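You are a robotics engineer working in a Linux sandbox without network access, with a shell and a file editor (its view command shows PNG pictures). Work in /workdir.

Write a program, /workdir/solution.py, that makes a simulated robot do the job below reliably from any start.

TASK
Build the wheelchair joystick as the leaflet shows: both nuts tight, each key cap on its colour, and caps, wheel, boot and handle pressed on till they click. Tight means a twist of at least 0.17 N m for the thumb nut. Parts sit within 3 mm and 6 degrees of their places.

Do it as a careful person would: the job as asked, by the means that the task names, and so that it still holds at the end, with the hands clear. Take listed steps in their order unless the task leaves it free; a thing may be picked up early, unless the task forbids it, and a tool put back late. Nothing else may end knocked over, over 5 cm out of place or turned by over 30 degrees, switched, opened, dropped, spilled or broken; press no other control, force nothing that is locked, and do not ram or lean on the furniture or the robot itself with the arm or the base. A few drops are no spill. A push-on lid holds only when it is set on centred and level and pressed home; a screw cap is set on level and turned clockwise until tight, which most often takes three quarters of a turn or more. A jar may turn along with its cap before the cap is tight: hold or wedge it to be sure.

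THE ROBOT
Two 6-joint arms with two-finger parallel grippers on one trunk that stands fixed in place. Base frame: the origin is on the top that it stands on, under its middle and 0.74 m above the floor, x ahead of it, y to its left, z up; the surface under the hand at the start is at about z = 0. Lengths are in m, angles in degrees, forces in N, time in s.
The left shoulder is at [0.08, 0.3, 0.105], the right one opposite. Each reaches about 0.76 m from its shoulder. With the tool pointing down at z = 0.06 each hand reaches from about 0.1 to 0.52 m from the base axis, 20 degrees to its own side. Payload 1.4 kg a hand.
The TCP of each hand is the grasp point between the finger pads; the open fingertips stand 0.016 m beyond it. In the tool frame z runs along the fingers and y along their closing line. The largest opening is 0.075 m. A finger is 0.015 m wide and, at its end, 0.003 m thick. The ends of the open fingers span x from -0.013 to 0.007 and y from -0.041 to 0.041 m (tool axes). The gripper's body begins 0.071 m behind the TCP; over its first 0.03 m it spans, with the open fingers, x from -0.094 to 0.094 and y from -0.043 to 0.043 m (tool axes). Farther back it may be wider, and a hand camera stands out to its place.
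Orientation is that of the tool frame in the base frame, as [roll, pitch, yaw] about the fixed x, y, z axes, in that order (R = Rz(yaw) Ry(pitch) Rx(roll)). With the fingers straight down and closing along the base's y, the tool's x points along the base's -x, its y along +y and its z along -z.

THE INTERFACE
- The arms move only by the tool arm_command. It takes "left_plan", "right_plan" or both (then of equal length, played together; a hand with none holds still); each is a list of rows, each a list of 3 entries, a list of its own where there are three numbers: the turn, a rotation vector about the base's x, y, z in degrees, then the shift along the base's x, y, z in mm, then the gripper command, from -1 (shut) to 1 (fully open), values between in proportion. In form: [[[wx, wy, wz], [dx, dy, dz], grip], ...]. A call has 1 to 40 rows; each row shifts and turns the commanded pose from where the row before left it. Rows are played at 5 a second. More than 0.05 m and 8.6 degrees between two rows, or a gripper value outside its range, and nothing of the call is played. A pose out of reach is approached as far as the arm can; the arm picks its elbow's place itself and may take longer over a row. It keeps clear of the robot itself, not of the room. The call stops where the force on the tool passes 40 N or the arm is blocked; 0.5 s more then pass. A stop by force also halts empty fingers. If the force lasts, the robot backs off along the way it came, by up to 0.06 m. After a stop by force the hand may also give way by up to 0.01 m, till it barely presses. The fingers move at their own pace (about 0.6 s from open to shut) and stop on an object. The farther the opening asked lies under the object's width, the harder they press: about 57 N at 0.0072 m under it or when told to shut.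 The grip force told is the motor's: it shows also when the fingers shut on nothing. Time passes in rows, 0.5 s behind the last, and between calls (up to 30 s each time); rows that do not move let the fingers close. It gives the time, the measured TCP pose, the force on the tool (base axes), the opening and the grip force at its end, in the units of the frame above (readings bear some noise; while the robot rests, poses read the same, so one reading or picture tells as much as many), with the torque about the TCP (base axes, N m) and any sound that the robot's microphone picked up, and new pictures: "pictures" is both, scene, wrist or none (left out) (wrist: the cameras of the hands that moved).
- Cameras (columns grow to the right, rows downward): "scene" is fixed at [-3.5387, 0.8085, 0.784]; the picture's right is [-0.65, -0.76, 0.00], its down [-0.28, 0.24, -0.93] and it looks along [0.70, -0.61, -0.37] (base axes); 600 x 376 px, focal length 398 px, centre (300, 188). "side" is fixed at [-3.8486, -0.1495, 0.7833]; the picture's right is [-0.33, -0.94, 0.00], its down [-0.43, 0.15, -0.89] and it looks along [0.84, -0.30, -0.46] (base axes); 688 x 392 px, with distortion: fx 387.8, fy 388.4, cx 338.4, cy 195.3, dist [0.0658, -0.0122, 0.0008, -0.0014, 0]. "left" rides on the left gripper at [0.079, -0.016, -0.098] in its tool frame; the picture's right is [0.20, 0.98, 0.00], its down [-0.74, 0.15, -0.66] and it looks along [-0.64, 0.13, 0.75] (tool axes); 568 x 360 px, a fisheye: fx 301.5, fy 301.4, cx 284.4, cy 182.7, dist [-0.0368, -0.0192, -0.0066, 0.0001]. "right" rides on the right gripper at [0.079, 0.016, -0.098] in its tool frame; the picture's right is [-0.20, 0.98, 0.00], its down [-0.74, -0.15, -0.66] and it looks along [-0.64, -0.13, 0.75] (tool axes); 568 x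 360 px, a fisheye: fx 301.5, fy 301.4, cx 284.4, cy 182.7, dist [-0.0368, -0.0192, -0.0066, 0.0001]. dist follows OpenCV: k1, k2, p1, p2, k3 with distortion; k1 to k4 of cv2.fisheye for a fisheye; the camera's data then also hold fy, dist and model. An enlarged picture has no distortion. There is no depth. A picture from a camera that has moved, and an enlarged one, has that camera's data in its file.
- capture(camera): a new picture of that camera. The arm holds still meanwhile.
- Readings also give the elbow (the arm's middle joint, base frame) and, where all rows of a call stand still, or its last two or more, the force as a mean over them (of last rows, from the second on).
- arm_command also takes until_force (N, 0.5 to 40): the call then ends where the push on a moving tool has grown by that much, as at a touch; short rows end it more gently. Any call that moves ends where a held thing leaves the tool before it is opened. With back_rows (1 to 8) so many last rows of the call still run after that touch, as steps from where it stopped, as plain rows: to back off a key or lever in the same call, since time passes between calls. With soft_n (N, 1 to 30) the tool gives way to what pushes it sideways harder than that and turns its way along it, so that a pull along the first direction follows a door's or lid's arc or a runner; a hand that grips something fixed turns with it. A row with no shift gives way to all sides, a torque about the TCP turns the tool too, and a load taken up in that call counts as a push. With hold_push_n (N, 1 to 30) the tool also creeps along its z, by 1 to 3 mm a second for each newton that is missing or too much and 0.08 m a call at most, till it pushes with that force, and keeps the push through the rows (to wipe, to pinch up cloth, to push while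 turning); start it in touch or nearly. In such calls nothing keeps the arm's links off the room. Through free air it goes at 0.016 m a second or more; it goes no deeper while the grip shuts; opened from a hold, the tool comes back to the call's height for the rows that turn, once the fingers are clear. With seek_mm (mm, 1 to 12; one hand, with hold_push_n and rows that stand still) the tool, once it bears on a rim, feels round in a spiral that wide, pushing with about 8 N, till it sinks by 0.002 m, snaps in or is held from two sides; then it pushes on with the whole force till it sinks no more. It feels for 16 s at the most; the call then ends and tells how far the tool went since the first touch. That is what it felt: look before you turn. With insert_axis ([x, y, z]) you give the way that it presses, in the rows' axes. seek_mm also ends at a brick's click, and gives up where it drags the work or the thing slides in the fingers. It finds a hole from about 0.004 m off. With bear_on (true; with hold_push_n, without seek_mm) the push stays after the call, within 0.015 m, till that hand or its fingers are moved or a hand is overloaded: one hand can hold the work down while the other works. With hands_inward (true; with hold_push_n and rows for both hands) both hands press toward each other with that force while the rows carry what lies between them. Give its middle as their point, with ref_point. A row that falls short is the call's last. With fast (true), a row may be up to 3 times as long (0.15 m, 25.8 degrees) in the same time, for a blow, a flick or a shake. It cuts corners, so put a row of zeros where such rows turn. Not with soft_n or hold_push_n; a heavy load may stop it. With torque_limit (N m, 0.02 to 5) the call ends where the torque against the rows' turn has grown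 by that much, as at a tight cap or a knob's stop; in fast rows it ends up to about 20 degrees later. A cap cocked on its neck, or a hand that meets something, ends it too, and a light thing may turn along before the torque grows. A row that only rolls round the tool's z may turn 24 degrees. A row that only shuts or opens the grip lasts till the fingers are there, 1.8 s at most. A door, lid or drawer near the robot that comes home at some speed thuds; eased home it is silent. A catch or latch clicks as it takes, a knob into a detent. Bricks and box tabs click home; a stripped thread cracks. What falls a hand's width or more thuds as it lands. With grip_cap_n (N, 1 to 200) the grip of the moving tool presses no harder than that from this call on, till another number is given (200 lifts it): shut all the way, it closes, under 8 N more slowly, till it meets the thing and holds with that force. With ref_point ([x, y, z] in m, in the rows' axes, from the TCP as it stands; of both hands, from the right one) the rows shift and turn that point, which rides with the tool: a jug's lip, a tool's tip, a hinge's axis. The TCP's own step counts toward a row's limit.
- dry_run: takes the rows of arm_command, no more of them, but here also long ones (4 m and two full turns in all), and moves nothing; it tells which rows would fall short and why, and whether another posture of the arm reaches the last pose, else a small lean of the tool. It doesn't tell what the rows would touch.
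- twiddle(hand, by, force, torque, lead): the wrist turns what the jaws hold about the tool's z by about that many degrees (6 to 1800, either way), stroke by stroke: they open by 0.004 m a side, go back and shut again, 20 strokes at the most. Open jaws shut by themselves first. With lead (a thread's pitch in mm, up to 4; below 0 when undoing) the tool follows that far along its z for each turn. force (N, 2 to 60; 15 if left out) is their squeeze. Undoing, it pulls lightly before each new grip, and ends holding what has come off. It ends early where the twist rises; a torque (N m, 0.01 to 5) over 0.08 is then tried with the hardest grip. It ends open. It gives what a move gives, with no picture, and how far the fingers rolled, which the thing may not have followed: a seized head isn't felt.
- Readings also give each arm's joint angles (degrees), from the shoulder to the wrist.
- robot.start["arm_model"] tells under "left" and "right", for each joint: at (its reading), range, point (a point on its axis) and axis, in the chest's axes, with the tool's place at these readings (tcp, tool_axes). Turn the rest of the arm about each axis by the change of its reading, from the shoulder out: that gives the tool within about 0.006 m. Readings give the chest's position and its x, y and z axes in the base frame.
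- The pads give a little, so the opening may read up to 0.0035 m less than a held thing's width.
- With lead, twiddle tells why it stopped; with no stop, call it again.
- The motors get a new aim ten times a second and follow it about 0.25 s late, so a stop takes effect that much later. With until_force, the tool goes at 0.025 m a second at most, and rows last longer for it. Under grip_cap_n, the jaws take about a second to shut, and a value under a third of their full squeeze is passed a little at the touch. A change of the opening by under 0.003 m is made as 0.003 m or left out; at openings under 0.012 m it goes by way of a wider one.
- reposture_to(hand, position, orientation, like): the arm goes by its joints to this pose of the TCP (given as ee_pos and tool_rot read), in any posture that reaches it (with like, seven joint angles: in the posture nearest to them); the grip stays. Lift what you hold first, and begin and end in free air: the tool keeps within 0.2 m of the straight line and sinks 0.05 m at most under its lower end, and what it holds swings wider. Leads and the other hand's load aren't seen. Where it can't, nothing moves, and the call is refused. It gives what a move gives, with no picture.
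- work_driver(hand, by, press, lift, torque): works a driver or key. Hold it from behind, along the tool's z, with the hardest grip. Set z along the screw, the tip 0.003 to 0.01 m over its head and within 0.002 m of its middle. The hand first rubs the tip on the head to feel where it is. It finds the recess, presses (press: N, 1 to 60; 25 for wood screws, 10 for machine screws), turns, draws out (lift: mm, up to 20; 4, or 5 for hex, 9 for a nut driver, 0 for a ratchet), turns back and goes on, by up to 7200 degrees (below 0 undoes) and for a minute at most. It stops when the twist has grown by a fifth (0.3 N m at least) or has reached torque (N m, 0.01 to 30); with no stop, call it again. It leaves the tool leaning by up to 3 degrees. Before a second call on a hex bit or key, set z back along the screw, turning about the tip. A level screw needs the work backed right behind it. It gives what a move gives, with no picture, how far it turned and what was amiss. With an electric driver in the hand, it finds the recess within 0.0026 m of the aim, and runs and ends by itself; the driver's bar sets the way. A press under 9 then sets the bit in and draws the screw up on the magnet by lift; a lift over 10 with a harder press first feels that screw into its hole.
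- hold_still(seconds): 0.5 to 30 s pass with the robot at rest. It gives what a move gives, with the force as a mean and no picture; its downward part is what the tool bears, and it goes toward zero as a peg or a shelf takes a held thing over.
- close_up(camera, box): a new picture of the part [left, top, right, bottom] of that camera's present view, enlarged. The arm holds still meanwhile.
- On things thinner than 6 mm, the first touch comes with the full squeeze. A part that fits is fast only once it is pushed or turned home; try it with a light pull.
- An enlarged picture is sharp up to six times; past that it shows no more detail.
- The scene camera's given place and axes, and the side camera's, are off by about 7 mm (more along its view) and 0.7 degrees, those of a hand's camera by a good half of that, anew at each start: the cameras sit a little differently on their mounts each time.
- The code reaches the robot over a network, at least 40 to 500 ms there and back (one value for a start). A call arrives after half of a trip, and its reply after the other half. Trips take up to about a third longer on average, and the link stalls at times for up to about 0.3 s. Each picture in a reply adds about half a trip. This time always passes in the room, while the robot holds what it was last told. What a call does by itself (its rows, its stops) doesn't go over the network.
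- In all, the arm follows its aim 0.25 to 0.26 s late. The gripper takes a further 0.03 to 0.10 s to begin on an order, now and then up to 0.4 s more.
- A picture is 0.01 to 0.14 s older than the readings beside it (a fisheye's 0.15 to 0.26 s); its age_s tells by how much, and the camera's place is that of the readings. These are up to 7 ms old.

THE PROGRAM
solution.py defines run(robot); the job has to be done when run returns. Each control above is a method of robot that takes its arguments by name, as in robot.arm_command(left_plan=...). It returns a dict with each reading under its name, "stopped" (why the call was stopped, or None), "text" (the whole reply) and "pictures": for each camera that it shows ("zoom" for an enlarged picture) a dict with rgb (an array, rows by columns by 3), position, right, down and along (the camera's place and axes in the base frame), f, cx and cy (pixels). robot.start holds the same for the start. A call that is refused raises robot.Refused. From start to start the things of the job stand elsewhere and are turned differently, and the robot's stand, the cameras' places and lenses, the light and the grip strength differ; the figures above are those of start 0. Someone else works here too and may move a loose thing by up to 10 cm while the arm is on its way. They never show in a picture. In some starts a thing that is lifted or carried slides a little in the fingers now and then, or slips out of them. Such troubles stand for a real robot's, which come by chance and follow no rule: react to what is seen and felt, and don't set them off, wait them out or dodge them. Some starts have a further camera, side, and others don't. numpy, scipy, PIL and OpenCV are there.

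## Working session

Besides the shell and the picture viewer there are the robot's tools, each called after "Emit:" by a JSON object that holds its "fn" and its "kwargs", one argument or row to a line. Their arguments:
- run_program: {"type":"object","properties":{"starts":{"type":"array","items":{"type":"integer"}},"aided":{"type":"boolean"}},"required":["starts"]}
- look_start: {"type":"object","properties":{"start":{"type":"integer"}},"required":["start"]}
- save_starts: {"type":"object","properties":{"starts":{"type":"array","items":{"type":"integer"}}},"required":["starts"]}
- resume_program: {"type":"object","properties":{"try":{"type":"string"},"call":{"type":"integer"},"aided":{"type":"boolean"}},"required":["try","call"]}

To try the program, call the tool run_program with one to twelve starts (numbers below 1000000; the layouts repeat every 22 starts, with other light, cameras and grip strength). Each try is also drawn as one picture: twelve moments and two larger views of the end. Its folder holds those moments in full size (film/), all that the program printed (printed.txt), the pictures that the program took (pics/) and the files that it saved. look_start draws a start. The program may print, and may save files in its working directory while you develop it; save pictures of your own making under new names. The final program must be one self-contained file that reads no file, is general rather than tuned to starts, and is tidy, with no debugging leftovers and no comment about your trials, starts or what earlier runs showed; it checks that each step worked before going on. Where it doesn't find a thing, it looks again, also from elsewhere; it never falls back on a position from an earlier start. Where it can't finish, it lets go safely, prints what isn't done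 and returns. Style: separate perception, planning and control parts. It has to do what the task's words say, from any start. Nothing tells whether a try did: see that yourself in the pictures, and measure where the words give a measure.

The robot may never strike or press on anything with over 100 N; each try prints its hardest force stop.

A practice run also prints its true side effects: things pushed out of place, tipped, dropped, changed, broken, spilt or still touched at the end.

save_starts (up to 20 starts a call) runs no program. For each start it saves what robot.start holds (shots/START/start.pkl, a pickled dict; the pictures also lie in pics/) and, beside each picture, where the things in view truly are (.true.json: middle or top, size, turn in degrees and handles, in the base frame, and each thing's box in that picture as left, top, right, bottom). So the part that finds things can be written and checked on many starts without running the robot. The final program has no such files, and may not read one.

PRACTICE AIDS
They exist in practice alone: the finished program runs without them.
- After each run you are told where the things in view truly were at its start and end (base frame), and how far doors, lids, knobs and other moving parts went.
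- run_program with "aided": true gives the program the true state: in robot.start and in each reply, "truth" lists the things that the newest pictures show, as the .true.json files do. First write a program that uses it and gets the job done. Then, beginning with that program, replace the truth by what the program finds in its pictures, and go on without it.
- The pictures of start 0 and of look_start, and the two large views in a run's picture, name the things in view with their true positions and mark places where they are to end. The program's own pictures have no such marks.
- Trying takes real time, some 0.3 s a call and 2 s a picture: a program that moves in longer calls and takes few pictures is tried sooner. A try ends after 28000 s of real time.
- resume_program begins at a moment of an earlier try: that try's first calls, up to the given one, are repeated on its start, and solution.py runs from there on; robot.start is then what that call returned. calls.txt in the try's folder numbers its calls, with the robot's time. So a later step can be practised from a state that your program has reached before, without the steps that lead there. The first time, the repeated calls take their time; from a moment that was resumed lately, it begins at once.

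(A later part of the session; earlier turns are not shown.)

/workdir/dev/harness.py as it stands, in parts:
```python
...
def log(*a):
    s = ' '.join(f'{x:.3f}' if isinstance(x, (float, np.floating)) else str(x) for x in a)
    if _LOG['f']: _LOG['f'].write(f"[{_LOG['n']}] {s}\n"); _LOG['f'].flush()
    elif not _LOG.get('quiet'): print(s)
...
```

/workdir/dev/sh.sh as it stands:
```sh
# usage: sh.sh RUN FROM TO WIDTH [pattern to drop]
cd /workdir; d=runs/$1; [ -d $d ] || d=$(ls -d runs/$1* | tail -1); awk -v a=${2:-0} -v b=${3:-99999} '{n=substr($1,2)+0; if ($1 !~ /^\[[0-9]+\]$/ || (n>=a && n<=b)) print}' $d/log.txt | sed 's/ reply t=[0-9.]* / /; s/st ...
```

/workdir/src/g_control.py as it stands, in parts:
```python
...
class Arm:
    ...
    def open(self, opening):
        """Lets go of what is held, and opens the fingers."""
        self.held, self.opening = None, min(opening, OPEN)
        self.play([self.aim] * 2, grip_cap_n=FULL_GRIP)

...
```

```bash
cd /workdir && sh dev/sh.sh 031_start9 808 826 200 "candidate|miss" | cut -c1-170; sh dev/sh.sh 031_start9 844 858 200 "candidate|miss" | cut -c1-170; echo; sh dev/sh.sh 031_start15 900 917 200 "candidate|miss" | cut -c1-170;  sh dev/sh.sh 031_start15 936 949 200 "candidate|miss" | cut -c1-170
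```

```text
[809] TRUTH key cap [240. -504. 71.] yaw 25.000 tilt 0 moved [72. -302. 39.]
[809] right z=83.8 lag=[-0.02 0.01 -0.03 1.21 0.76 0.03] F=[0.3 0.6 0. ] Tz=[0. -0.01 -0.01] w=13 gf=54.0 
[810] in hand green cap firm [0. 0. -0. -0.08 0.02 -0.05] 0.778 slid [-0. 6.71 -0. 0.39 0.11 -0.02] 0.913
[811] look cover [-0.01 -0.08 0.06 0.19 -1.19 -0.72] 0.978 0.963 413.660 z 33.883
[812] TRUTH key cap [239. -505. 68.] yaw 25.000 tilt 0 moved [-1. -1. -3.]
[812] right z=81.4 lag=[0.03 0.09 -0.22 0.51 1.03 -0.47] F=[-0.6 0.7 -0.4] Tz=[0.02 0.03 -0.05] w=13 gf=54.0 
[813] TRUTH key cap [239. -506. 61.] yaw 26.000 tilt 0 moved [0. -1. -7.]
[813] right z=74.1 lag=[0.01 0.09 0.09 0.33 1.02 -0.26] F=[0.3 1. 1. ] Tz=[0.01 0.04 -0.03] w=13 gf=54.1 
[814] in hand green cap firm [0.01 0. 0. -0.23 0.24 0.05] 0.800 slid [-0. -0.02 -0. -1.12 -0.04 1.33] 1.000
[814] look cover [0.02 0.05 0.08 0. -0.11 -0.08] 0.952 0.942 370.611 z 33.802
[815] TRUTH key cap [239. -507. 61.] yaw 26.000 tilt 0 moved [0. -1. 0.]
[815] right z=74.1 lag=[0.02 0.08 0.33 0.55 0.93 -0.33] F=[0.9 0.5 0.1] Tz=[0. 0. -0.07] w=13 gf=54.8 
[816] TRUTH key cap [239. -506. 55.] yaw 26.000 tilt 0 moved [0. 1. -6.]
[816] right z=67.9 lag=[0.08 -0. 0.33 1.12 0.93 1.9 ] F=[1. -0.1 2.3] Tz=[0. 0.01 0.01] w=13 gf=54.6 
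[816] sunk to 2.717 of 0.500
[817] TRUTH stick unit [283. -521. 47.] yaw -45.000 tilt 0 moved [0. 1. 0.]
[817] TRUTH key cap [240. -505. 50.] yaw 25.000 tilt 1 moved [1. 1. -5.]
[817] right z=63.1 lag=[-0.92 -0.5 -0.06 2.86 -3.57 4.7 ] F=[-0.4 -0.4 2.6] Tz=[-0.02 0.03 0.03] w=13 gf=54.1 {'heard': 'snap'}
[818] right z=63.6 lag=[0.92 -0.16 0.13 1.62 2.13 -2.5 ] F=[0.8 -0.9 -0.3] Tz=[-0.05 -0.03 -0.02] w=13 gf=54.1 
[818] felt -1.623
[819] right z=63.6 lag=[0.92 -0.16 0.13 1.62 2.13 -2.5 ] F=[1. -0.2 0.1] Tz=[0.03 0. -0.01] w=13 gf=54.3 
[820] TRUTH stick unit [283. -522. 47.] yaw -45.000 tilt 0 moved [0. -1. 0.]
[820] right z=62.0 lag=[-5.2 -1.25 0.23 5.23 -16.16 20.24] F=[-1.1 0.2 14. ] Tz=[0.02 0.05 -0.01] w=13 gf=54.1 
[821] TRUTH joystick case [262. -501. 27.] yaw -45.000 tilt 0 moved [0. 0. -1.]
[821] right z=61.5 lag=[-8.92 -2.01 0.36 7.7 -28.54 33.01] F=[-0.5 0.7 21.2] Tz=[-0.07 0.04 -0.02] w=13 gf=54.0 
[822] TRUTH stick unit [283. -521. 47.] yaw -45.000 tilt 0 moved [0. 1. 0.]
[822] right z=57.0 lag=[-11.51 -2.21 0.82 9.65 -38.06 39.22] F=[0.6 -1.1 26.1] Tz=[-0.11 0.05 0.03] w=13 gf=53.5 
[823] right z=56.4 lag=[-14.2 -2.73 1.07 13.27 -47.23 47.13] F=[-1.4 -1.3 32.6] Tz=[-0.06 -0.04 0.01] w=13 gf=53.8 
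[824] TRUTH joystick case [262. -501. 28.] yaw -45.000 tilt 0 moved [0. 0. 1.]
[824] TRUTH circuit board [239. -478. 18.] yaw -45.000 tilt 0 moved [0. 1. 0.]
[824] right z=63.4 lag=[0.07 -0.21 0.2 0.5 0.5 -0.2 ] F=[-0.9 0.4 -0.9] Tz=[-0.03 -0.02 0.01] w=13 gf=53.8 
[824] SETBACK the green cap did not click
[825] right z=62.9 lag=[0.28 -0. 0.1 0.3 0.3 -0.7 ] F=[0. 0.3 0.1] Tz=[0.02 0. 0.02] w=23 gf=0.1 
[826] right z=121.0 lag=[0.43 0.14 0.1 0.24 0.48 -2.62] F=[0.4 -0.3 -1. ] Tz=[0.01 -0.01 0. ] w=23 gf=0.0 

[844] review rubber boot [0.08 -0.02 10.41 -0.01 -0.08 -0.11] 0.843 0.790
[844] review speed wheel [-0.05 -0.13 2.24 1.44 -0.37 -1.47] 0.983 0.963
[844] STEP green cap
[846] right z=89.3 lag=[0.11 -0.12 -0.46 -0.69 -0.12 0.46] F=[-0.3 0.1 1. ] Tz=[0. 0.01 0.02] w=25 gf=0.0 
[847] look cover [0.06 0.07 0.19 0.75 0.86 0.07] 0.976 0.967 485.474 z 33.872
[847] seated green cap [-0.11 -0.11 0. -0.79 -0.28 0.45] 0.839 0.730
[848] right z=80.1 lag=[0.08 0.05 -0.32 -0.54 0.3 0.09] F=[-0.2 -1.1 0. ] Tz=[0.01 -0.01 0. ] w=25 gf=0.1 
[849] right z=71.4 lag=[0.13 0.27 -0.08 -0.95 0.95 0.23] F=[0.8 0.7 0.1] Tz=[-0.01 0.01 -0.01] w=25 gf=0.1 
[850] right z=64.1 lag=[0.09 0.29 0.07 -0.75 0.43 0.08] F=[-0.5 0.3 0.1] Tz=[-0.01 -0.01 0.01] w=25 gf=0.0 
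[851] TRUTH circuit board [239. -479. 18.] yaw -45.000 tilt 0 moved [0. -1. 0.]
[851] right z=63.4 lag=[0.02 0.22 0.07 -0.45 0.43 -0.62] F=[-0.5 -0.3 1.2] Tz=[0. -0.01 0.01] w=13 gf=53.8 
[852] right z=63.4 lag=[0.02 0.22 0.07 -0.45 0.43 -0.62] F=[0.1 0.3 0.7] Tz=[0.02 -0.04 0.02] w=13 gf=53.9 
[853] right z=62.0 lag=[-5.46 -1.14 0.24 4.48 -17.46 20.79] F=[-0.2 0.7 12.1] Tz=[0.06 0. 0. ] w=13 gf=54.1 
[854] TRUTH joystick case [262. -501. 27.] yaw -45.000 tilt 0 moved [0. 0. -1.]
[854] right z=60.9 lag=[-9.21 -1.78 0.41 8.09 -29.67 33.08] F=[0.6 -0.7 21.7] Tz=[0.02 0.04 -0.02] w=13 gf=54.2 
[855] TRUTH circuit board [239. -478. 18.] yaw -45.000 tilt 0 moved [0. 1. 0.]
[855] right z=57.0 lag=[-12.03 -1.91 0.7 10.07 -39.84 39.83] F=[-0.3 -1. 25.1] Tz=[-0.1 -0.03 0.02] w=13 gf=53.9 
[856] right z=56.4 lag=[-14.63 -2.55 1.28 13.28 -49.98 47.71] F=[-1.4 -1.3 31.6] Tz=[-0.17 0. -0.02] w=13 gf=54.0 
[857] TRUTH joystick case [262. -501. 28.] yaw -45.000 tilt 0 moved [0. 0. 1.]
[857] right z=63.4 lag=[0.21 -0.21 0.1 -0.2 0.5 -0. ] F=[0.1 1. 0.2] Tz=[-0.02 0. 0.01] w=13 gf=54.1 
[857] SETBACK the green cap did not click
[858] right z=63.5 lag=[0.07 -0.07 0.1 -0.3 0.2 0.1 ] F=[-0.7 -0.5 0.1] Tz=[0.02 -0.05 0.01] w=23 gf=0.2 


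[900] TRUTH key cap [307. -442. 60.] yaw -64.000 tilt 1 moved [1. 0. -7.]
[900] right z=75.3 lag=[0.14 0.43 -0.08 -0.2 0.77 -1.82] F=[0.6 -0.4 0.7] Tz=[-0.01 0.01 -0.02] w=12 gf=55.7 
[901] in hand green cap firm [0. -0.01 -0. 0.17 0.01 0.04] 0.667 slid [-0. -9.11 -0. -1.72 -0.03 1.08] 0.888
[901] look cover [0.05 -0.05 0.03 0.05 0.07 -0.04] 0.959 0.940 385.949 z 33.844
[902] TRUTH key cap [308. -444. 61.] yaw -64.000 tilt 9 moved [1. -2. 1.]
[902] right z=75.4 lag=[0.31 -0.04 0.24 1.03 0.64 -1.69] F=[-0.3 0.2 0.5] Tz=[0.02 -0.02 0.03] w=12 gf=56.1 
[903] TRUTH key cap [306. -443. 60.] yaw -64.000 tilt 9 moved [-2. 1. -1.]
[903] right z=74.8 lag=[0.28 0.18 0.08 0.94 1.03 -2.22] F=[-0.1 0.6 -0.2] Tz=[0.01 0.01 0.04] w=12 gf=56.0 
[904] right z=74.9 lag=[0.31 0.25 -0.09 0.66 1.39 -2.71] F=[0.2 -0.6 1.1] Tz=[0. 0. 0.02] w=12 gf=56.2 
[905] right z=74.9 lag=[0.31 0.23 -0.27 0.13 1.27 -3.18] F=[0.3 0.4 -0.5] Tz=[0.02 0. 0. ] w=12 gf=55.8 
[906] TRUTH key cap [307. -443. 60.] yaw -63.000 tilt 9 moved [1. 0. 0.]
[906] right z=75.2 lag=[0.34 0.31 0.04 -0.08 0.65 -3.26] F=[0.5 0.3 -0.3] Tz=[0.03 -0.01 0.03] w=12 gf=55.9 
[907] TRUTH key cap [306. -443. 60.] yaw -64.000 tilt 9 moved [-1. 0. 0.]
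[907] right z=75.3 lag=[0.33 0.32 0.04 -0.52 0.44 -3.32] F=[-0.5 0. 0.3] Tz=[0.03 0. 0.04] w=12 gf=55.6 
[908] TRUTH key cap [308. -443. 56.] yaw -64.000 tilt 9 moved [2. 0. -4.]
[908] right z=70.4 lag=[0.31 -0.01 -0. 0.55 0.45 0.26] F=[0.6 0.6 1. ] Tz=[0. 0.03 0.02] w=12 gf=55.8 
[908] sunk to 4.001 of 0.500
[909] TRUTH key cap [307. -442. 52.] yaw -64.000 tilt 9 moved [-1. 1. -4.]
[909] right z=66.0 lag=[-1.4 -0.79 0.02 3.27 -4.27 5.31] F=[-0.3 -0.3 3.4] Tz=[0.07 0. 0.06] w=12 gf=56.2 
[910] right z=66.9 lag=[0.63 0.29 0.02 0.15 1.35 -3.24] F=[1.1 -0.8 0.6] Tz=[0.04 -0.01 0.03] w=12 gf=56.2 
[910] felt 0.595
[911] right z=66.9 lag=[0.63 0.29 0.02 0.15 1.35 -3.24] F=[1.1 0.4 0.8] Tz=[-0.02 0.03 0. ] w=12 gf=56.0 
[912] TRUTH key cap [307. -441. 50.] yaw -64.000 tilt 9 moved [0. 1. -2.]
[912] right z=63.0 lag=[-6.26 -2.49 0.22 10.42 -18.5 22.83] F=[0.1 0.7 11.8] Tz=[0.01 0. 0.02] w=12 gf=56.1 
[913] TRUTH joystick case [325. -430. 27.] yaw -21.000 tilt 0 moved [0. 0. -1.]
[913] right z=61.8 lag=[-10.76 -4.59 0.65 18.37 -32.06 37.41] F=[0.5 -0.9 21.6] Tz=[0.03 0.02 0. ] w=12 gf=56.3 
[914] right z=57.5 lag=[-14.29 -5.7 1.05 24.15 -43.79 45.36] F=[1.2 -1. 25.9] Tz=[0. -0.03 -0.01] w=12 gf=56.0 
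[915] TRUTH joystick case [325. -429. 27.] yaw -21.000 tilt 0 moved [0. 1. 0.]
[915] right z=56.4 lag=[-17.63 -7.47 1.67 30.99 -54.77 53.94] F=[1.8 -3.1 32.2] Tz=[0.02 -0.02 -0.02] w=12 gf=55.7 
[916] TRUTH joystick case [325. -429. 28.] yaw -21.000 tilt 0 moved [0. 0. 1.]
[916] TRUTH key cap [307. -442. 52.] yaw -64.000 tilt 8 moved [0. -1. 2.]
[916] right z=66.8 lag=[0.07 0.19 -0.04 0.4 0.7 -0.2 ] F=[-0.1 -0.7 1.6] Tz=[0.07 0. 0.01] w=12 gf=55.9 
[916] SETBACK the green cap did not click
[917] TRUTH key cap [307. -442. 51.] yaw -66.000 tilt 0 moved [0. 0. -1.]
[917] right z=66.3 lag=[0.1 0.28 -0.05 -0.1 0.8 -0.7 ] F=[0.6 0.6 -0.4] Tz=[0. 0.02 0.01] w=22 gf=0.0 

[936] STEP green cap
[938] right z=87.5 lag=[0.15 0.11 -0.27 -0.83 0.74 -1.48] F=[-0.6 -0.2 0. ] Tz=[-0.03 0.01 0. ] w=25 gf=0.0 
[939] look cover [-0.04 0.08 0.19 0.4 0.89 0.12] 0.977 0.966 502.732 z 33.962
[939] seated green cap [-0. -0.05 -0. -0.17 -0.23 0.62] 0.832 0.759
[940] right z=79.7 lag=[0.27 0.12 -0.42 -0.83 0.79 -2.49] F=[0.5 -0.8 0.6] Tz=[-0.03 0. 0.02] w=25 gf=0.0 
[941] right z=72.2 lag=[0.19 0.2 -0.17 -0.61 0.58 -1.77] F=[-0.5 0.2 0.6] Tz=[0.02 0.02 0.02] w=25 gf=0.1 
[942] right z=64.5 lag=[0.08 0.17 -0.02 -0.67 0.49 -1.71] F=[-0.7 -0.3 0. ] Tz=[0. 0. 0.05] w=25 gf=0.1 
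[943] TRUTH key cap [307. -442. 52.] yaw -66.000 tilt 0 moved [0. 0. 1.]
[943] right z=64.5 lag=[0.05 0.08 -0.02 -0.57 0.29 -1.71] F=[-0.2 -0.4 0.6] Tz=[0.05 0.01 0.04] w=12 gf=56.1 
[944] right z=64.4 lag=[0.05 0.08 -0.02 -0.57 0.29 -1.81] F=[1.5 -1.4 0.8] Tz=[0.05 0.02 -0.02] w=12 gf=55.8 
[945] TRUTH key cap [307. -442. 50.] yaw -66.000 tilt 0 moved [0. 0. -2.]
[945] right z=61.5 lag=[-5.36 -3.66 0.25 12.76 -16.03 21.28] F=[-1. 0. 13.5] Tz=[0.03 0. -0.02] w=12 gf=56.3 {'heard': 'snap'}
[946] right z=63.1 lag=[-0.13 -0.06 -0.1 -0.3 0.3 -1.3 ] F=[-0.3 -0.1 1.5] Tz=[0.05 0.06 0.02] w=12 gf=56.2 
[947] right z=61.6 lag=[0.1 0.6 -0.02 -1.3 0.8 -2.9 ] F=[-1. 1. 0.1] Tz=[0.03 0.04 0.01] w=24 gf=0.0 
[948] right z=81.1 lag=[0.2 0.88 -0.03 -0.89 0.96 -5.68] F=[0.4 -1.1 -0.3] Tz=[0.01 0. -0.03] w=24 gf=0.0 
[949] look cover [0.03 0.02 -0.03 -0.04 -0.05 0.19] 0.972 0.968 484.827 z 34.150
[949] seated green cap [-0.05 -0.06 -0.05 -0.33 -0.74 0.01] 0.903 0.835
[949] REL [('stick unit', [31.0, 0.1, 47.0], 0.0, 0), ('circuit board', [-31.0, -0.1, 18.0], 0.0, 0), ('joystick cover', [-0.9, -0.4, 43.0], 1.0, 0), ('thumb nut', [77.3,
[949] STATE state_949.pkl
[949] STEP yellow cap
```

```bash
cd /workdir && cat > dev/t_slides.py <<'EOF'
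import re,sys,glob,numpy as np
for f in sorted(glob.glob(f'runs/{sys.argv[1]}*/log.txt')):
    for l in open(f):
        m=re.match(r'\[(\d+)\]\s+in hand (.*) firm \[(.*)\] (\S+) slid \[(.*)\] (\S+)',l)
        if m:
            a,b=np.array(m[3].split(),float),np.array(m[5].split(),float); sa,sb=float(m[4]),float(m[6])
            pick=b if sb>sa+.15 else a
            if np.abs(pick[3:]).max()>1.6 or abs(pick[1])>2 or max(sa,sb)<.5: print(f.split('/')[1][4:],m[1],m[2],'firm',a[[1,3,5]],sa,'slid',b[[1,3,5]],sb,'*' if pick is b else '')
EOF
python3 dev/t_slides.py 031; grep -h -E "slipped|holds nothing|left the" runs/031_start*/log.txt | cut -c1-260
```

```text
start0 339 rubber boot firm [ 0.08 -1.42 -0.08] 0.247 slid [ 8.9   0.38 -0.31] 0.338 
start0 343 rubber boot firm [ 0.08 -1.48 -0.13] 0.219 slid [ 6.32 -1.98  2.71] 0.28 
start0 401 rubber boot firm [ 0.08 -0.97 -0.03] 0.295 slid [ 9.48 -0.51  2.02] 0.315 
start0 405 rubber boot firm [ 0.05 -1.07 -0.08] 0.225 slid [ 7.59 -0.51  1.55] 0.302 
start1 919 case firm [ 0.11  0.2  -0.99] 0.333 slid [  0.18   1.5  -10.7 ] 0.828 *
start12 228 lying handle firm [-0.1  -0.16 -0.76] 0.728 slid [ 1.36  0.74 -1.82] 0.885 *
start12 292 speed wheel firm [-0.14 -0.09  0.03] 0.562 slid [-2.11  0.13 -1.13] 0.718 *
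start12 469 lying handle firm [-0.11 -0.04 -0.89] 0.731 slid [ 0.48  0.73 -1.94] 0.909 *
start15 177 circuit board firm [-0.04  1.78  0.18] 0.915 slid [-0.04  1.78  0.19] 0.912 
start15 227 stick unit firm [-0.06  0.79  0.02] 0.181 slid [-0.21  0.47 15.64] 0.901 *
start15 292 cover firm [-0.79 -0.01  5.4 ] 0.967 slid [-0.89 -0.17  5.61] 0.997 
start15 313 cover firm [-1.15 -0.11  5.16] 1.0 slid [-1.25 -0.19  5.32] 1.0 
start15 560 cover firm [-0.65  1.6   3.81] 0.875 slid [-0.7   1.64  3.84] 0.998 
start15 901 green cap firm [-0.01  0.17  0.04] 0.667 slid [-9.11 -1.72  1.08] 0.888 *
start15 967 yellow cap firm [-0.    0.08  0.01] 0.0 slid [ 8.34  2.62 -1.4 ] 0.557 *
start15 1038 speed wheel firm [-0.02  0.02  0.03] 0.371 slid [-3.33 -0.88 -0.31] 0.53 *
start15 1064 rubber boot firm [ 0.05 -0.91 -0.01] 0.267 slid [ 6.38 -0.47  1.37] 0.367 
start15 1068 rubber boot firm [ 0.05 -0.85 -0.08] 0.247 slid [ 7.14 -0.93  2.57] 0.317 
start15 1103 rubber boot firm [ 0.05 -0.98 -0.07] 0.239 slid [ 5.67 -1.62  2.08] 0.297 
start15 1108 rubber boot firm [ 0.08 -0.97 -0.06] 0.292 slid [ 6.77 -2.13  2.33] 0.295 
start15 1114 rubber boot firm [-0.03  0.   -0.  ] 0.296 slid [ 5.31  5.1  -5.82] 0.457 *
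start4 248 cover firm [0.17 0.59 1.62] 0.992 slid [0.17 0.58 1.63] 0.992 
start4 305 thumb nut firm [ 0.05 -3.26 -0.47] 0.742 slid [-0.53 -1.89 -2.41] 0.825 
start4 591 green cap firm [ 0.   -0.01  0.01] 0.727 slid [-0.49 -1.1   1.69] 0.898 *
start4 620 yellow cap firm [-0.01  0.43  0.04] 0.498 slid [ 8.44  1.94 -0.87] 0.714 *
start4 670 speed wheel firm [-0.28 -1.3  -0.02] 0.548 slid [-2.47 -1.25 -1.06] 0.755 *
start6 138 case firm [0.33 0.83 0.8 ] 0.43 slid [4.4  1.65 5.  ] 0.905 *
start6 199 stick unit firm [-0.32  1.66  0.02] 0.826 slid [-0.59  1.67 -0.12] 0.85 
start6 677 speed wheel firm [-0.03  0.44 -0.01] 0.622 slid [-1.26  1.71 -2.42] 0.831 *
start6 729 rubber boot firm [ 0.04 -0.71 -0.07] 0.197 slid [ 4.38 -2.29  3.89] 0.331 
start6 733 rubber boot firm [-0.04  0.65  0.05] 0.228 slid [ 7.4  -1.48  6.26] 0.265 
start9 372 cover firm [ 0.41 -0.01  3.96] 0.871 slid [ 0.4  -0.05  4.04] 0.873 
[259] left reply t=563.6 z=44.6 lag=[-0.11  0.23  0.16 -1.38 -0.24 -1.98] F=[ 0.3 -1.1 -1.9] Tz=[ 0.05  0.   -0.04] w=0 gf=36.6 stop=stopped in row 9 (left hand): the held thing left the tool; the commanded pose is now the measured one {'stopped in row 9 (left
[259] SETBACK the cover slipped out of the fingers
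[147] right reply t=354.5 z=64.7 lag=[  1.33   0.08  -3.71  88.09 299.87  10.46] F=[-3.1 -0.6 -0.2] Tz=[ 0.   -0.01  0.02] w=0 gf=41.7 stop=stopped in row 3 (right hand): the held thing left the tool; the commanded pose is now the measured one {'stopped in row
[147] SETBACK the case slipped out of the fingers
```

```bash
cd /workdir && sh dev/sh.sh 031_start15 222 232 200 "candidate|miss" | cut -c1-150; sh dev/sh.sh 031_start1 836 846 200 "candidate|miss" | cut -c1-190;
```

```text
[222] right z=72.3 lag=[-0.13 0.38 0.23 -0.44 -0.91 -1.29] F=[0.6 0.5 0.2] Tz=[-0.02 0.07 0. ] w=9 gf=56.2 
[223] in hand stick unit firm [-0.03 -0.31 0.02 -0.69 -0.03 -0.06] 0.888 slid [-0.01 -0.54 0.02 -0.73 -0.03 -0.1 ] 0.883
[224] TRUTH stick unit [262. -117. 51.] yaw 14.000 tilt 1 moved [0. -1. 8.]
[224] right z=96.9 lag=[-0.25 0.45 0.23 -0.97 -1.5 -4.75] F=[-0.1 -0.5 -1.1] Tz=[0.01 -0.02 -0.03] w=9 gf=56.0 
[226] TRUTH stick unit [359. -437. 85.] yaw -17.000 tilt 1 moved [97. -320. 34.]
[226] right z=130.8 lag=[-0.11 0.4 0.13 0.18 0.2 -2.86] F=[-1.4 0.6 -1. ] Tz=[0.02 -0.01 -0.02] w=9 gf=55.4 
[227] in hand stick unit firm [0.03 -0.06 0.04 0.79 0.14 0.02] 0.181 slid [0.12 -0.21 0.17 0.47 0.04 15.64] 0.901
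[228] look case [0.03 0.18 -0.16 -0.74 -0.56 -0.07] 0.980 0.978 262.901 z -0.363
[229] TRUTH stick unit [359. -440. 102.] yaw -17.000 tilt 0 moved [0. -3. 17.]
[229] right z=148.4 lag=[-0.34 0.09 0.15 -0.34 -1.16 -2.41] F=[0.5 1. -0.6] Tz=[-0.02 0. -0.04] w=9 gf=55.8 
[230] right z=148.5 lag=[-0.35 0.09 0.27 -0.02 -1.85 -1.94] F=[0. 0.6 -1. ] Tz=[-0.02 0.02 0. ] w=9 gf=56.1 
[231] TRUTH stick unit [358. -439. 58.] yaw -17.000 tilt 1 moved [-1. 1. -44.]
[231] right z=104.1 lag=[-0.22 0.3 0.1 -0.44 -1.4 -1.95] F=[1. -1.1 -0.1] Tz=[-0.01 0.01 -0.01] w=9 gf=56.0 
[232] right z=103.8 lag=[-0.22 0.29 -0.07 -1.18 -0.85 -2.21] F=[-1.3 1.3 -0.6] Tz=[0.02 -0.01 0.01] w=9 gf=56.3 

[836] right z=68.6 lag=[-0.69 -0.59 0.06 -0.59 2.48 0.5 ] F=[0.3 -0.4 0.2] Tz=[-0.01 0. -0.01] w=32 gf=0.1 
[837] look cover [0.02 -0.04 0.3 0.1 0.77 -0.11] 0.979 0.959 567.655 z 34.442
[837] seated thumb nut [-0.05 0.08 0. 0.7 0.03 3.57] 0.960 0.914
[838] right z=67.7 lag=[-0.8 -0.48 -0.12 -1.27 2.96 0.3 ] F=[0.5 1. -0.4] Tz=[0. 0. 0.02] w=32 gf=0.1 
[839] TRUTH joystick case [252. -491. 28.] yaw -56.000 tilt 0 moved [0. 1. 0.]
[839] TRUTH stick unit [269. -516. 47.] yaw -56.000 tilt 0 moved [0. 1. 0.]
[839] TRUTH joystick cover [251. -491. 44.] yaw -56.000 tilt 0 moved [-1. 1. 0.]
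[839] right z=67.8 lag=[-0.95 -0.61 -0.03 -0.77 2.86 0.4 ] F=[-0.5 0.7 0.2] Tz=[0.01 0.01 -0.01] w=21 gf=55.3 
[840] TRUTH circuit board [235. -464. 19.] yaw -55.000 tilt 1 moved [0. 2. 1.]
[840] TRUTH thumb nut [208. -426. 55.] yaw 43.000 tilt 1 moved [-1. 2. 0.]
[840] TRUTH joystick case [253. -489. 29.] yaw -55.000 tilt 1 moved [1. 2. 1.]
[840] TRUTH joystick cover [252. -489. 45.] yaw -55.000 tilt 1 moved [1. 2. 1.]
[840] TRUTH stick unit [270. -514. 49.] yaw -55.000 tilt 1 moved [1. 2. 2.]
[840] right z=66.8 lag=[-5.22 -2.11 0.44 5.3 -11.78 15.73] F=[0.4 -2.8 12. ] Tz=[0.31 0.27 0.05] w=21 gf=55.7 
[841] TRUTH thumb nut [205. -423. 54.] yaw -157.000 tilt 0 moved [-3. 3. -1.]
[841] TRUTH circuit board [224. -465. 18.] yaw -65.000 tilt 0 moved [-11. -1. -1.]
[841] TRUTH joystick case [238. -493. 28.] yaw -65.000 tilt 0 moved [-15. -4. -1.]
[841] TRUTH joystick cover [237. -493. 44.] yaw -65.000 tilt 0 moved [-15. -4. -1.]
[841] TRUTH stick unit [251. -520. 47.] yaw -65.000 tilt 0 moved [-19. -6. -2.]
[841] right z=65.9 lag=[-1.9 -4.44 0.1 14.87 -7.02 17.79] F=[-0.7 -0.3 12.7] Tz=[0.01 0.01 0.04] w=21 gf=56.2 
[842] right z=67.1 lag=[0.89 1.16 0.34 -3.62 4.23 -0.46] F=[-0.8 0.8 -1. ] Tz=[-0.12 0.01 0.02] w=21 gf=56.4 
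[842] stroke 99.921 -99.601 height 3.574 None
[843] right z=67.7 lag=[0.94 0.53 0.45 -2.62 3.63 0.24] F=[1.1 0.2 -0.1] Tz=[-0.02 0.06 -0.01] w=33 gf=0.1 
[844] right z=67.5 lag=[-0.68 -0.74 -0.05 -0.72 2.2 0.38] F=[0.1 -0.1 0.7] Tz=[-0.03 -0.01 -0.01] w=33 gf=0.0 
[845] look cover [0.21 0.21 5.13 -0.98 4.45 -1.29] 0.142 0.099 77.596 z 33.148
[845] SETBACK the cover is not where it was
[846] right z=126.4 lag=[-0.55 -0.46 0.06 -2.08 3.17 -0.76] F=[-0.5 -0.2 0.3] Tz=[-0.01 -0.02 -0.01] w=33 gf=0.2 
```

```bash
cd /workdir && sh dev/sh.sh 031_start1 755 835 200 "candidate|miss|right z|look case" | cut -c1-170;
```

```text
[756] TRUTH joystick cover [271. -490. 68.] yaw -44.000 tilt 0 moved [-1. 1. 1.]
[757] TRUTH joystick cover [271. -489. 67.] yaw -44.000 tilt 0 moved [0. 1. -1.]
[758] TRUTH joystick cover [271. -490. 67.] yaw -44.000 tilt 0 moved [0. -1. 0.]
[759] TRUTH joystick cover [272. -489. 62.] yaw -44.000 tilt 0 moved [1. 1. -5.]
[759] sunk to 18.532 of 17.875
[760] TRUTH joystick cover [272. -489. 55.] yaw -44.000 tilt 0 moved [0. 0. -7.]
[760] sunk to 11.849 of 11.750
[761] TRUTH joystick cover [271. -489. 49.] yaw -44.000 tilt 0 moved [-1. 0. -6.]
[761] sunk to 5.564 of 5.625
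[762] TRUTH joystick cover [271. -489. 44.] yaw -44.000 tilt 0 moved [0. 0. -5.]
[762] sunk to 0.879 of -0.500
[764] felt 0.678
[767] seated cover [-0.04 0.15 -0.1 -1.15 0.71 0.84] 0.997 0.995
[767] REL [('stick unit', [30.4, 0.2, 47.0], 0.0, 0), ('circuit board', [-31.8, -0.2, 18.0], 0.0, 0), ('joystick cover', [-0.7, -0.7, 44.0], 0.0, 0)]
[767] STATE state_767.pkl
[767] STEP thumb nut
[768] TAKE thumb nut [258. 86.46 -0.14] right 75 0 43.500
[771] look thumb nut [0.02 0.01 0.14 -0.91 0.75 0.39] 0.886 0.859 81.720 z 0.247
[775] TRUTH thumb nut [263. 93. 7.] yaw 131.000 tilt 0 moved [-1. 0. 0.]
[776] in hand thumb nut firm [0.02 0.06 0. 0.18 0.28 0.12] 0.761 slid [0.01 -0.42 0. -0.35 0.22 0.72] 0.821
[777] TRUTH thumb nut [264. 94. 35.] yaw 131.000 tilt 1 moved [1. 1. 28.]
[779] TRUTH thumb nut [248. -440. 107.] yaw 33.000 tilt 1 moved [-16. -534. 72.]
[780] TRUTH thumb nut [200. -452. 71.] yaw 22.000 tilt 1 moved [-48. -12. -36.]
[781] in hand thumb nut firm [0. 0.06 0. -0.03 0.04 0.07] 0.702 slid [0.01 -0.12 -0. -0.4 0.01 0.52] 0.746
[782] look cover [0.03 0. -0.1 -1.53 0.62 0.55] 0.995 0.980 403.873 z 34.581
[783] spigot [0.43 0.02 -0. ] 0.988 0.963 29.201
[784] TRUTH thumb nut [215. -438. 68.] yaw 22.000 tilt 0 moved [15. 14. -3.]
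[785] TRUTH thumb nut [216. -437. 65.] yaw 22.000 tilt 0 moved [1. 1. -3.]
[786] in hand thumb nut firm [-0.01 0.03 0. 0.04 0.01 0.13] 0.929 slid [-0.02 -1.71 0. -1.02 -0.24 1.24] 0.951
[786] look cover [-0.05 -0.01 0.27 1.34 0.87 -0.33] 0.993 0.976 308.546 z 34.254
[787] TRUTH thumb nut [217. -437. 64.] yaw 22.000 tilt 0 moved [1. 0. -1.]
[788] TRUTH thumb nut [217. -436. 63.] yaw 22.000 tilt 0 moved [0. 1. -1.]
[791] TRUTH thumb nut [218. -437. 63.] yaw 22.000 tilt 0 moved [1. -1. 0.]
[792] TRUTH thumb nut [218. -437. 62.] yaw 22.000 tilt 1 moved [0. 0. -1.]
[792] sunk to 11.678 of 5.000
[793] TRUTH thumb nut [218. -437. 61.] yaw 22.000 tilt 1 moved [0. 0. -1.]
[794] TRUTH thumb nut [218. -437. 62.] yaw 22.000 tilt 1 moved [0. 0. 1.]
[794] felt 11.672
[795] TRUTH thumb nut [217. -436. 64.] yaw 22.000 tilt 0 moved [-1. 1. 2.]
[796] TRUTH thumb nut [218. -437. 64.] yaw 22.000 tilt 0 moved [1. -1. 0.]
[797] TRUTH thumb nut [219. -438. 62.] yaw 22.000 tilt 0 moved [1. -1. -2.]
[797] sunk to 11.604 of 5.000
[798] TRUTH thumb nut [219. -438. 61.] yaw 22.000 tilt 0 moved [0. 0. -1.]
[799] TRUTH thumb nut [219. -438. 62.] yaw 22.000 tilt 0 moved [0. 0. 1.]
[799] felt 11.627
[800] TRUTH thumb nut [218. -437. 65.] yaw 22.000 tilt 0 moved [-1. 1. 3.]
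[801] TRUTH thumb nut [218. -436. 64.] yaw 22.000 tilt 0 moved [0. 1. -1.]
[802] TRUTH thumb nut [217. -435. 63.] yaw 22.000 tilt 0 moved [-1. 1. -1.]
[803] TRUTH joystick cover [271. -488. 44.] yaw -44.000 tilt 0 moved [0. 1. 0.]
[803] TRUTH thumb nut [216. -435. 56.] yaw 22.000 tilt 0 moved [-1. 0. -7.]
[803] sunk to 7.017 of 5.000
[805] felt 7.024
[806] TRUTH joystick case [272. -488. 28.] yaw -44.000 tilt 1 moved [0. 1. 0.]
[806] TRUTH stick unit [294. -509. 47.] yaw -44.000 tilt 1 moved [0. 1. 0.]
[806] TRUTH thumb nut [217. -434. 57.] yaw 22.000 tilt 1 moved [1. 1. 1.]
[807] TRUTH stick unit [293. -509. 47.] yaw -45.000 tilt 0 moved [-1. 0. 0.]
[807] TRUTH circuit board [249. -466. 18.] yaw -44.000 tilt 0 moved [0. 1. 0.]
[807] TRUTH thumb nut [216. -435. 56.] yaw -78.000 tilt 0 moved [-1. -1. -1.]
[808] stroke -0.155 -99.765 height 5.499 None
[811] look cover [0. -0.04 -0.26 -0.86 0.58 0.07] 0.990 0.971 572.521 z 34.319
[811] seated thumb nut [0.01 0.04 -0. 0.88 -0.12 5.23] 0.960 0.914
[813] TRUTH joystick case [271. -488. 28.] yaw -44.000 tilt 0 moved [-1. 0. 0.]
[813] TRUTH joystick cover [270. -488. 44.] yaw -44.000 tilt 0 moved [-1. 0. 0.]
[813] TRUTH thumb nut [216. -434. 56.] yaw -78.000 tilt 0 moved [0. 1. 0.]
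[814] TRUTH circuit board [249. -465. 19.] yaw -43.000 tilt 1 moved [0. 1. 1.]
[814] TRUTH thumb nut [215. -433. 56.] yaw -78.000 tilt 1 moved [-1. 1. 0.]
[814] TRUTH joystick case [272. -486. 29.] yaw -43.000 tilt 1 moved [1. 2. 1.]
[814] TRUTH joystick cover [271. -486. 45.] yaw -43.000 tilt 1 moved [1. 2. 1.]
[814] TRUTH stick unit [293. -507. 49.] yaw -43.000 tilt 1 moved [0. 2. 2.]
[815] TRUTH thumb nut [213. -432. 56.] yaw 84.000 tilt 0 moved [-2. 1. 0.]
[815] TRUTH circuit board [243. -467. 18.] yaw -49.000 tilt 0 moved [-6. -2. -1.]
[815] TRUTH joystick case [263. -490. 28.] yaw -49.000 tilt 0 moved [-9. -4. -1.]
[815] TRUTH joystick cover [262. -490. 44.] yaw -50.000 tilt 0 moved [-9. -4. -1.]
[815] TRUTH stick unit [283. -513. 47.] yaw -50.000 tilt 0 moved [-10. -6. -2.]
[816] TRUTH circuit board [243. -466. 18.] yaw -49.000 tilt 0 moved [0. 1. 0.]
[816] stroke 100.156 -99.661 height 5.231 None
[819] look cover [0.05 -0.02 -5.27 -8.17 -1.79 -0. ] 0.869 0.762 530.432 z 34.315
[819] seated thumb nut [-0.03 0.08 0. 0.77 -0.1 4.67] 0.960 0.917
[822] TRUTH thumb nut [213. -431. 56.] yaw 83.000 tilt 0 moved [0. 1. 0.]
[823] TRUTH joystick case [263. -489. 29.] yaw -49.000 tilt 1 moved [0. 1. 1.]
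[823] TRUTH circuit board [243. -465. 19.] yaw -49.000 tilt 1 moved [0. 1. 1.]
[823] TRUTH thumb nut [212. -430. 56.] yaw 84.000 tilt 1 moved [-1. 1. 0.]
[823] TRUTH stick unit [283. -511. 48.] yaw -49.000 tilt 1 moved [0. 2. 1.]
[823] TRUTH joystick cover [262. -488. 45.] yaw -49.000 tilt 1 moved [0. 2. 1.]
[824] TRUTH thumb nut [209. -428. 55.] yaw -116.000 tilt 0 moved [-3. 2. -1.]
[824] TRUTH circuit board [235. -466. 18.] yaw -56.000 tilt 0 moved [-8. -1. -1.]
[824] TRUTH joystick cover [252. -492. 44.] yaw -56.000 tilt 0 moved [-10. -4. -1.]
[824] TRUTH joystick case [252. -492. 28.] yaw -56.000 tilt 0 moved [-11. -3. -1.]
[824] TRUTH stick unit [269. -517. 47.] yaw -56.000 tilt 0 moved [-14. -6. -1.]
[825] TRUTH joystick case [253. -492. 28.] yaw -56.000 tilt 0 moved [1. 0. 0.]
[825] TRUTH thumb nut [210. -428. 55.] yaw -117.000 tilt 0 moved [1. 0. 0.]
[825] stroke 99.827 -99.509 height 4.674 None
[826] TRUTH stick unit [270. -517. 47.] yaw -56.000 tilt 0 moved [1. 0. 0.]
[828] look cover [-0.01 0.04 -6.79 -10.99 -2.32 0.24] 0.846 0.712 509.578 z 34.553
[828] seated thumb nut [-0.02 0.04 0. 0.73 -0.11 4.12] 0.980 0.957
[831] TRUTH stick unit [269. -517. 47.] yaw -56.000 tilt 0 moved [-1. 0. 0.]
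[833] TRUTH thumb nut [210. -428. 55.] yaw 43.000 tilt 0 moved [0. 0. 0.]
[834] TRUTH joystick case [252. -492. 28.] yaw -56.000 tilt 0 moved [-1. 0. 0.]
[834] stroke 99.937 -99.577 height 4.119 None
[835] TRUTH thumb nut [209. -428. 55.] yaw 43.000 tilt 0 moved [-1. 0. 0.]
```

```bash
cd /workdir && cat src/b_arm_model.py | sed -n 1,112p; for s in 1 4 9 15; do echo "== $s"; grep -B3 "stroke" runs/031_start$s/log.txt | grep -v TRUTH | grep -E "reply" | awk 'NR%3!=0' | sed 's/ reply t=[0-9.]* / /; s/stop=None//; s/  */ /g; s/\[ /[/g' | cut -c1-130 | sed -n '3,6p;31,34p'; done
```

```text
DOWN = pose(rotation=np.diag([-1.0, 1.0, -1.0]))


class Linkage:
    """An arm's joints: base turn, shoulder, elbow, wrist pitch, wrist sway and roll, all in radians."""

    def __init__(self, model, chest):
        point, axis = np.array(model["point"]) + chest, np.array(model["axis"])
        tool = pose(np.array(model["tcp"]) + chest, square_up(np.array(model["tool_axes"]).T))
        self.base = np.array([point[0, 0], point[0, 1], point[1, 2]])
        self.shoulder = np.linalg.norm(point[1] - self.base)
        self.upper, self.fore = np.linalg.norm(point[3] - point[1]), np.linalg.norm(point[4] - point[3])
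        self.crank = (model["at"][1] + model["at"][3]) * DEG - np.arccos((point[4, 2] - point[3, 2]) / self.fore)
        along = unit(np.cross(axis[4], axis[5]))
        drop = along * ((point[5] - point[4]) @ along)
        self.drop = np.linalg.norm(drop)
        self.wrist = apply(inverse(tool), point[4] + drop) * (1, 0, 1)
        limits = np.array(model["range"])[[0, 1, 3, 4, 5, 6]]
        limits[0] = np.sort(limits[0] * np.sign(axis[0, 2]))
        limits[4] -= 90
        self.limits = limits * DEG

    def joints(self, angles):
        """The tool's pose, and a point on and the direction of each joint's axis."""
        heading = turn((0, 0, angles[0]))
        pitches = np.cumsum(angles[1:4]) - (0, self.crank, 0)
        links = np.c_[np.sin(pitches), np.zeros(3), np.cos(pitches)] * [[self.upper], [self.fore], [self.drop]]
        points = self.base + np.cumsum(np.r_[[(0, 0, 0), (self.shoulder, 0, 0)], links, [(0, 0, 0)]], 0) @ heading.T
        pitched = heading @ turn((0, pitches[2] - np.pi, 0))
        rotation = pitched @ turn((angles[4], 0, 0)) @ DOWN[:3, :3] @ turn((0, 0, angles[5]))
        axes = np.array([(0, 0, 1), heading[:, 1], heading[:, 1], heading[:, 1], pitched[:, 0], rotation[:, 2]])
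        return pose(points[5] - rotation @ self.wrist, rotation), points, axes

    def tool(self, angles):
        return self.joints(angles)[0]

    def angles(self, tool):
        """The joint angles for a tool pose, or None if it is too far away. Joint limits are not heeded."""
        wrist = apply(tool, self.wrist) - self.base
        heading = np.arctan2(wrist[1], wrist[0])
        local = turn((0, 0, -heading)) @ tool[:3, :3]
        sway, pitch = np.arcsin(np.clip(local[1, 2], -1, 1)), np.arctan2(-local[0, 2], -local[2, 2])
        roll = np.arctan2(local[1, 0], local[1, 1])
        out = np.hypot(wrist[0], wrist[1]) - self.shoulder + self.drop * np.sin(pitch)
        up = wrist[2] + self.drop * np.cos(pitch)
        cosine = (out ** 2 + up ** 2 - self.upper ** 2 - self.fore ** 2) / (2 * self.upper * self.fore)
        if abs(cosine) > 0.995:
            return None
        bend = np.arccos(cosine)
        shoulder = np.arctan2(out, up) - np.arctan2(self.fore * np.sin(bend), self.upper + self.fore * cosine)
        return np.array([heading, shoulder, bend + self.crank, pitch + np.pi - shoulder - bend - self.crank, sway, roll])

    def loads(self, angles):
        """A rough measure of the weight that each joint bears, in N m."""
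        tool, points, axes = self.joints(angles)
        centres = np.r_[(points[1:4] + points[2:5]) / 2, [apply(tool, (-0.035, 0, -0.12))]]
        weights = np.array([12.0, 9.0, 6.0, 9.0])[:, None] * (0, 0, -1)
        return np.array([axis @ np.cross(centres[first:] - point, weights[first:]).sum(0)
                         for point, axis, first in zip(points, axes, (0, 0, 1, 2, 3, 3))])


class Calibration:
    """How an arm truly stands for given motor readings: joint offsets, sag, the lean of its foot, the camera's seat."""

    GIVE = 1 / np.array([80.0, 80.0, 80.0, 10.0, 10.0, 10.0])
    SAG = np.array([0.0, 0.04, 0.13, 0.43, 1.35, 0.0]) * DEG
    SPREAD = np.r_[np.full(6, 2.5 * DEG), np.array([0.001, 0.03, 0.06, 0.15, 0.3, 0.001]) * DEG,
                   np.repeat([0.3 * DEG, 1.5 * MM], 3)]
    SHARED_SPREAD = np.r_[np.zeros(12), 1.5 * DEG, 1.5 * DEG, 0, 0, 0, 5 * MM]

    def __init__(self, linkage, mount):
        self.linkage = linkage
        self.told_mount = self.mount = self.seen_mount = mount
        self.mount_information = np.diag(np.repeat([0.4 * DEG, 4 * MM], 3) ** -2)
        self.values, self.foot = np.zeros(18), np.eye(4)
        self.table_colour = None

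    def adjust(self, step):
        self.values, self.mount = self.values + step[:18], nudge(self.mount, step[18:])
        self.foot = nudge(np.eye(4), self.values[12:])

    def error(self, angles):
        return self.values[:6] + (self.SAG + self.values[6:12]) * self.linkage.loads(angles)

    def true_tool(self, angles):
        return self.foot @ self.linkage.tool(angles + self.error(angles))

    def motor_angles(self, tool):
        """The motor angles that bring the true tool to a pose, or None."""
        angles = self.linkage.angles(inverse(self.foot) @ tool)
        return None if angles is None else angles - self.error(angles - self.values[:6])

    def pushing(self, angles, push):
        """The motor angles to aim for so that the tool stays where it is and presses straight down with a force."""
        tool, points, axes = self.linkage.joints(angles)
        return angles - push * np.cross(axes, tool[:3, 3] - points)[:, 2] * (self.GIVE + self.SAG + self.values[6:12])

    def angles_of(self, picture):
        return self.linkage.angles(picture.told @ inverse(self.told_mount))

    def place(self, picture):
        picture.camera = self.true_tool(self.angles_of(picture)) @ self.mount

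    def camera_slopes(self, angles, play):
        """The camera's pose, and how it moves with the values and with its seat."""
        tool, points, axes = self.linkage.joints(angles + self.error(angles) + play)
        camera = tool @ self.mount
        joints = np.c_[axes, np.cross(axes, camera[:3, 3] - points)].T
        return self.foot @ camera, np.c_[joints, joints * self.linkage.loads(angles), carried(camera[:3, 3]),
                                         np.kron(np.eye(2), tool[:3, :3])]


== 1
[816] right z=69.6 lag=[0.69 1.08 0.29 -2.29 3.14 -0.01] F=[0.4 -0.1 -1.3] Tz=[-0.07 0.01 0.01] w=20 gf=56.4 
[825] right z=67.9 lag=[0.68 0.88 0.45 -2.38 3.23 -0.3 ] F=[1.2 -1.2 0.1] Tz=[0.07 0.16 0.03] w=21 gf=55.7 
[834] right z=68.0 lag=[0.39 0.3 0.41 0.33 1.05 -0.32] F=[-0.9 2.1 -3.2] Tz=[-0.12 -0.06 0.05] w=20 gf=56.4 
[841] right z=65.9 lag=[-1.9 -4.44 0.1 14.87 -7.02 17.79] F=[-0.7 -0.3 12.7] Tz=[0.01 0.01 0.04] w=21 gf=56.2 
== 4
[332] right z=69.5 lag=[0.05 0.24 0.07 1.16 0.22 -0.09] F=[0.6 -0.2 -0.2] Tz=[-0.05 -0.08 0. ] w=21 gf=56.2 
[339] right z=67.4 lag=[-0.86 -6.32 0.18 22.47 -5.71 18.52] F=[0.3 -0.6 12.5] Tz=[-0.09 0.02 0.05] w=20 gf=56.0 
[348] right z=67.4 lag=[-1.25 -6.54 0.04 22.9 -5.25 19.16] F=[-0.5 -1.2 12.8] Tz=[0.04 0.06 0.1 ] w=21 gf=56.0 
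[349] right z=68.8 lag=[-0. 0.11 0.35 1.64 1.16 -0.09] F=[-2.1 0.7 -0.5] Tz=[-0.23 -0.24 -0.03] w=21 gf=56.0 
== 9
[561] right z=69.0 lag=[0.59 0.25 0.43 -0.81 -0.42 -0.08] F=[-1.7 1.5 -2.9] Tz=[-0.02 -0.01 0.04] w=20 gf=53.7 
[569] right z=68.7 lag=[0.68 -0.05 0.04 -0.15 -0.1 -0.05] F=[0. 1.9 -1.8] Tz=[-0.02 0.02 -0.02] w=20 gf=54.1 
[577] right z=68.4 lag=[0.71 -0.26 0.19 0.2 0.64 -0.14] F=[1.1 1.2 -0.9] Tz=[-0.05 -0.04 0.02] w=21 gf=53.8 
[585] right z=65.5 lag=[-0.99 -5.31 0.51 17.32 -6.21 17.3 ] F=[0.7 -0.9 11.1] Tz=[0. -0.1 0.06] w=20 gf=53.9 
== 15
[626] right z=68.1 lag=[0.56 0.44 0.41 -1.49 -1.05 -0.37] F=[0.3 1. 2.1] Tz=[-0.07 -0.06 0. ] w=21 gf=56.0 
[634] right z=66.2 lag=[-0. -4.59 0.38 15.92 -3.93 16.2 ] F=[0.5 -0.2 14.1] Tz=[-0.05 -0.07 0.02] w=20 gf=56.2 
[642] right z=65.1 lag=[0. -4.68 0.58 14.96 -3.44 16.19] F=[-1. -1.7 14.9] Tz=[-0.03 0.07 0.06] w=21 gf=55.7 
[643] right z=66.5 lag=[0.49 0.08 0.29 -1.03 -0.59 -0.37] F=[0.3 -0.1 2.5] Tz=[-0.06 0.03 0.03] w=21 gf=56.1 
```

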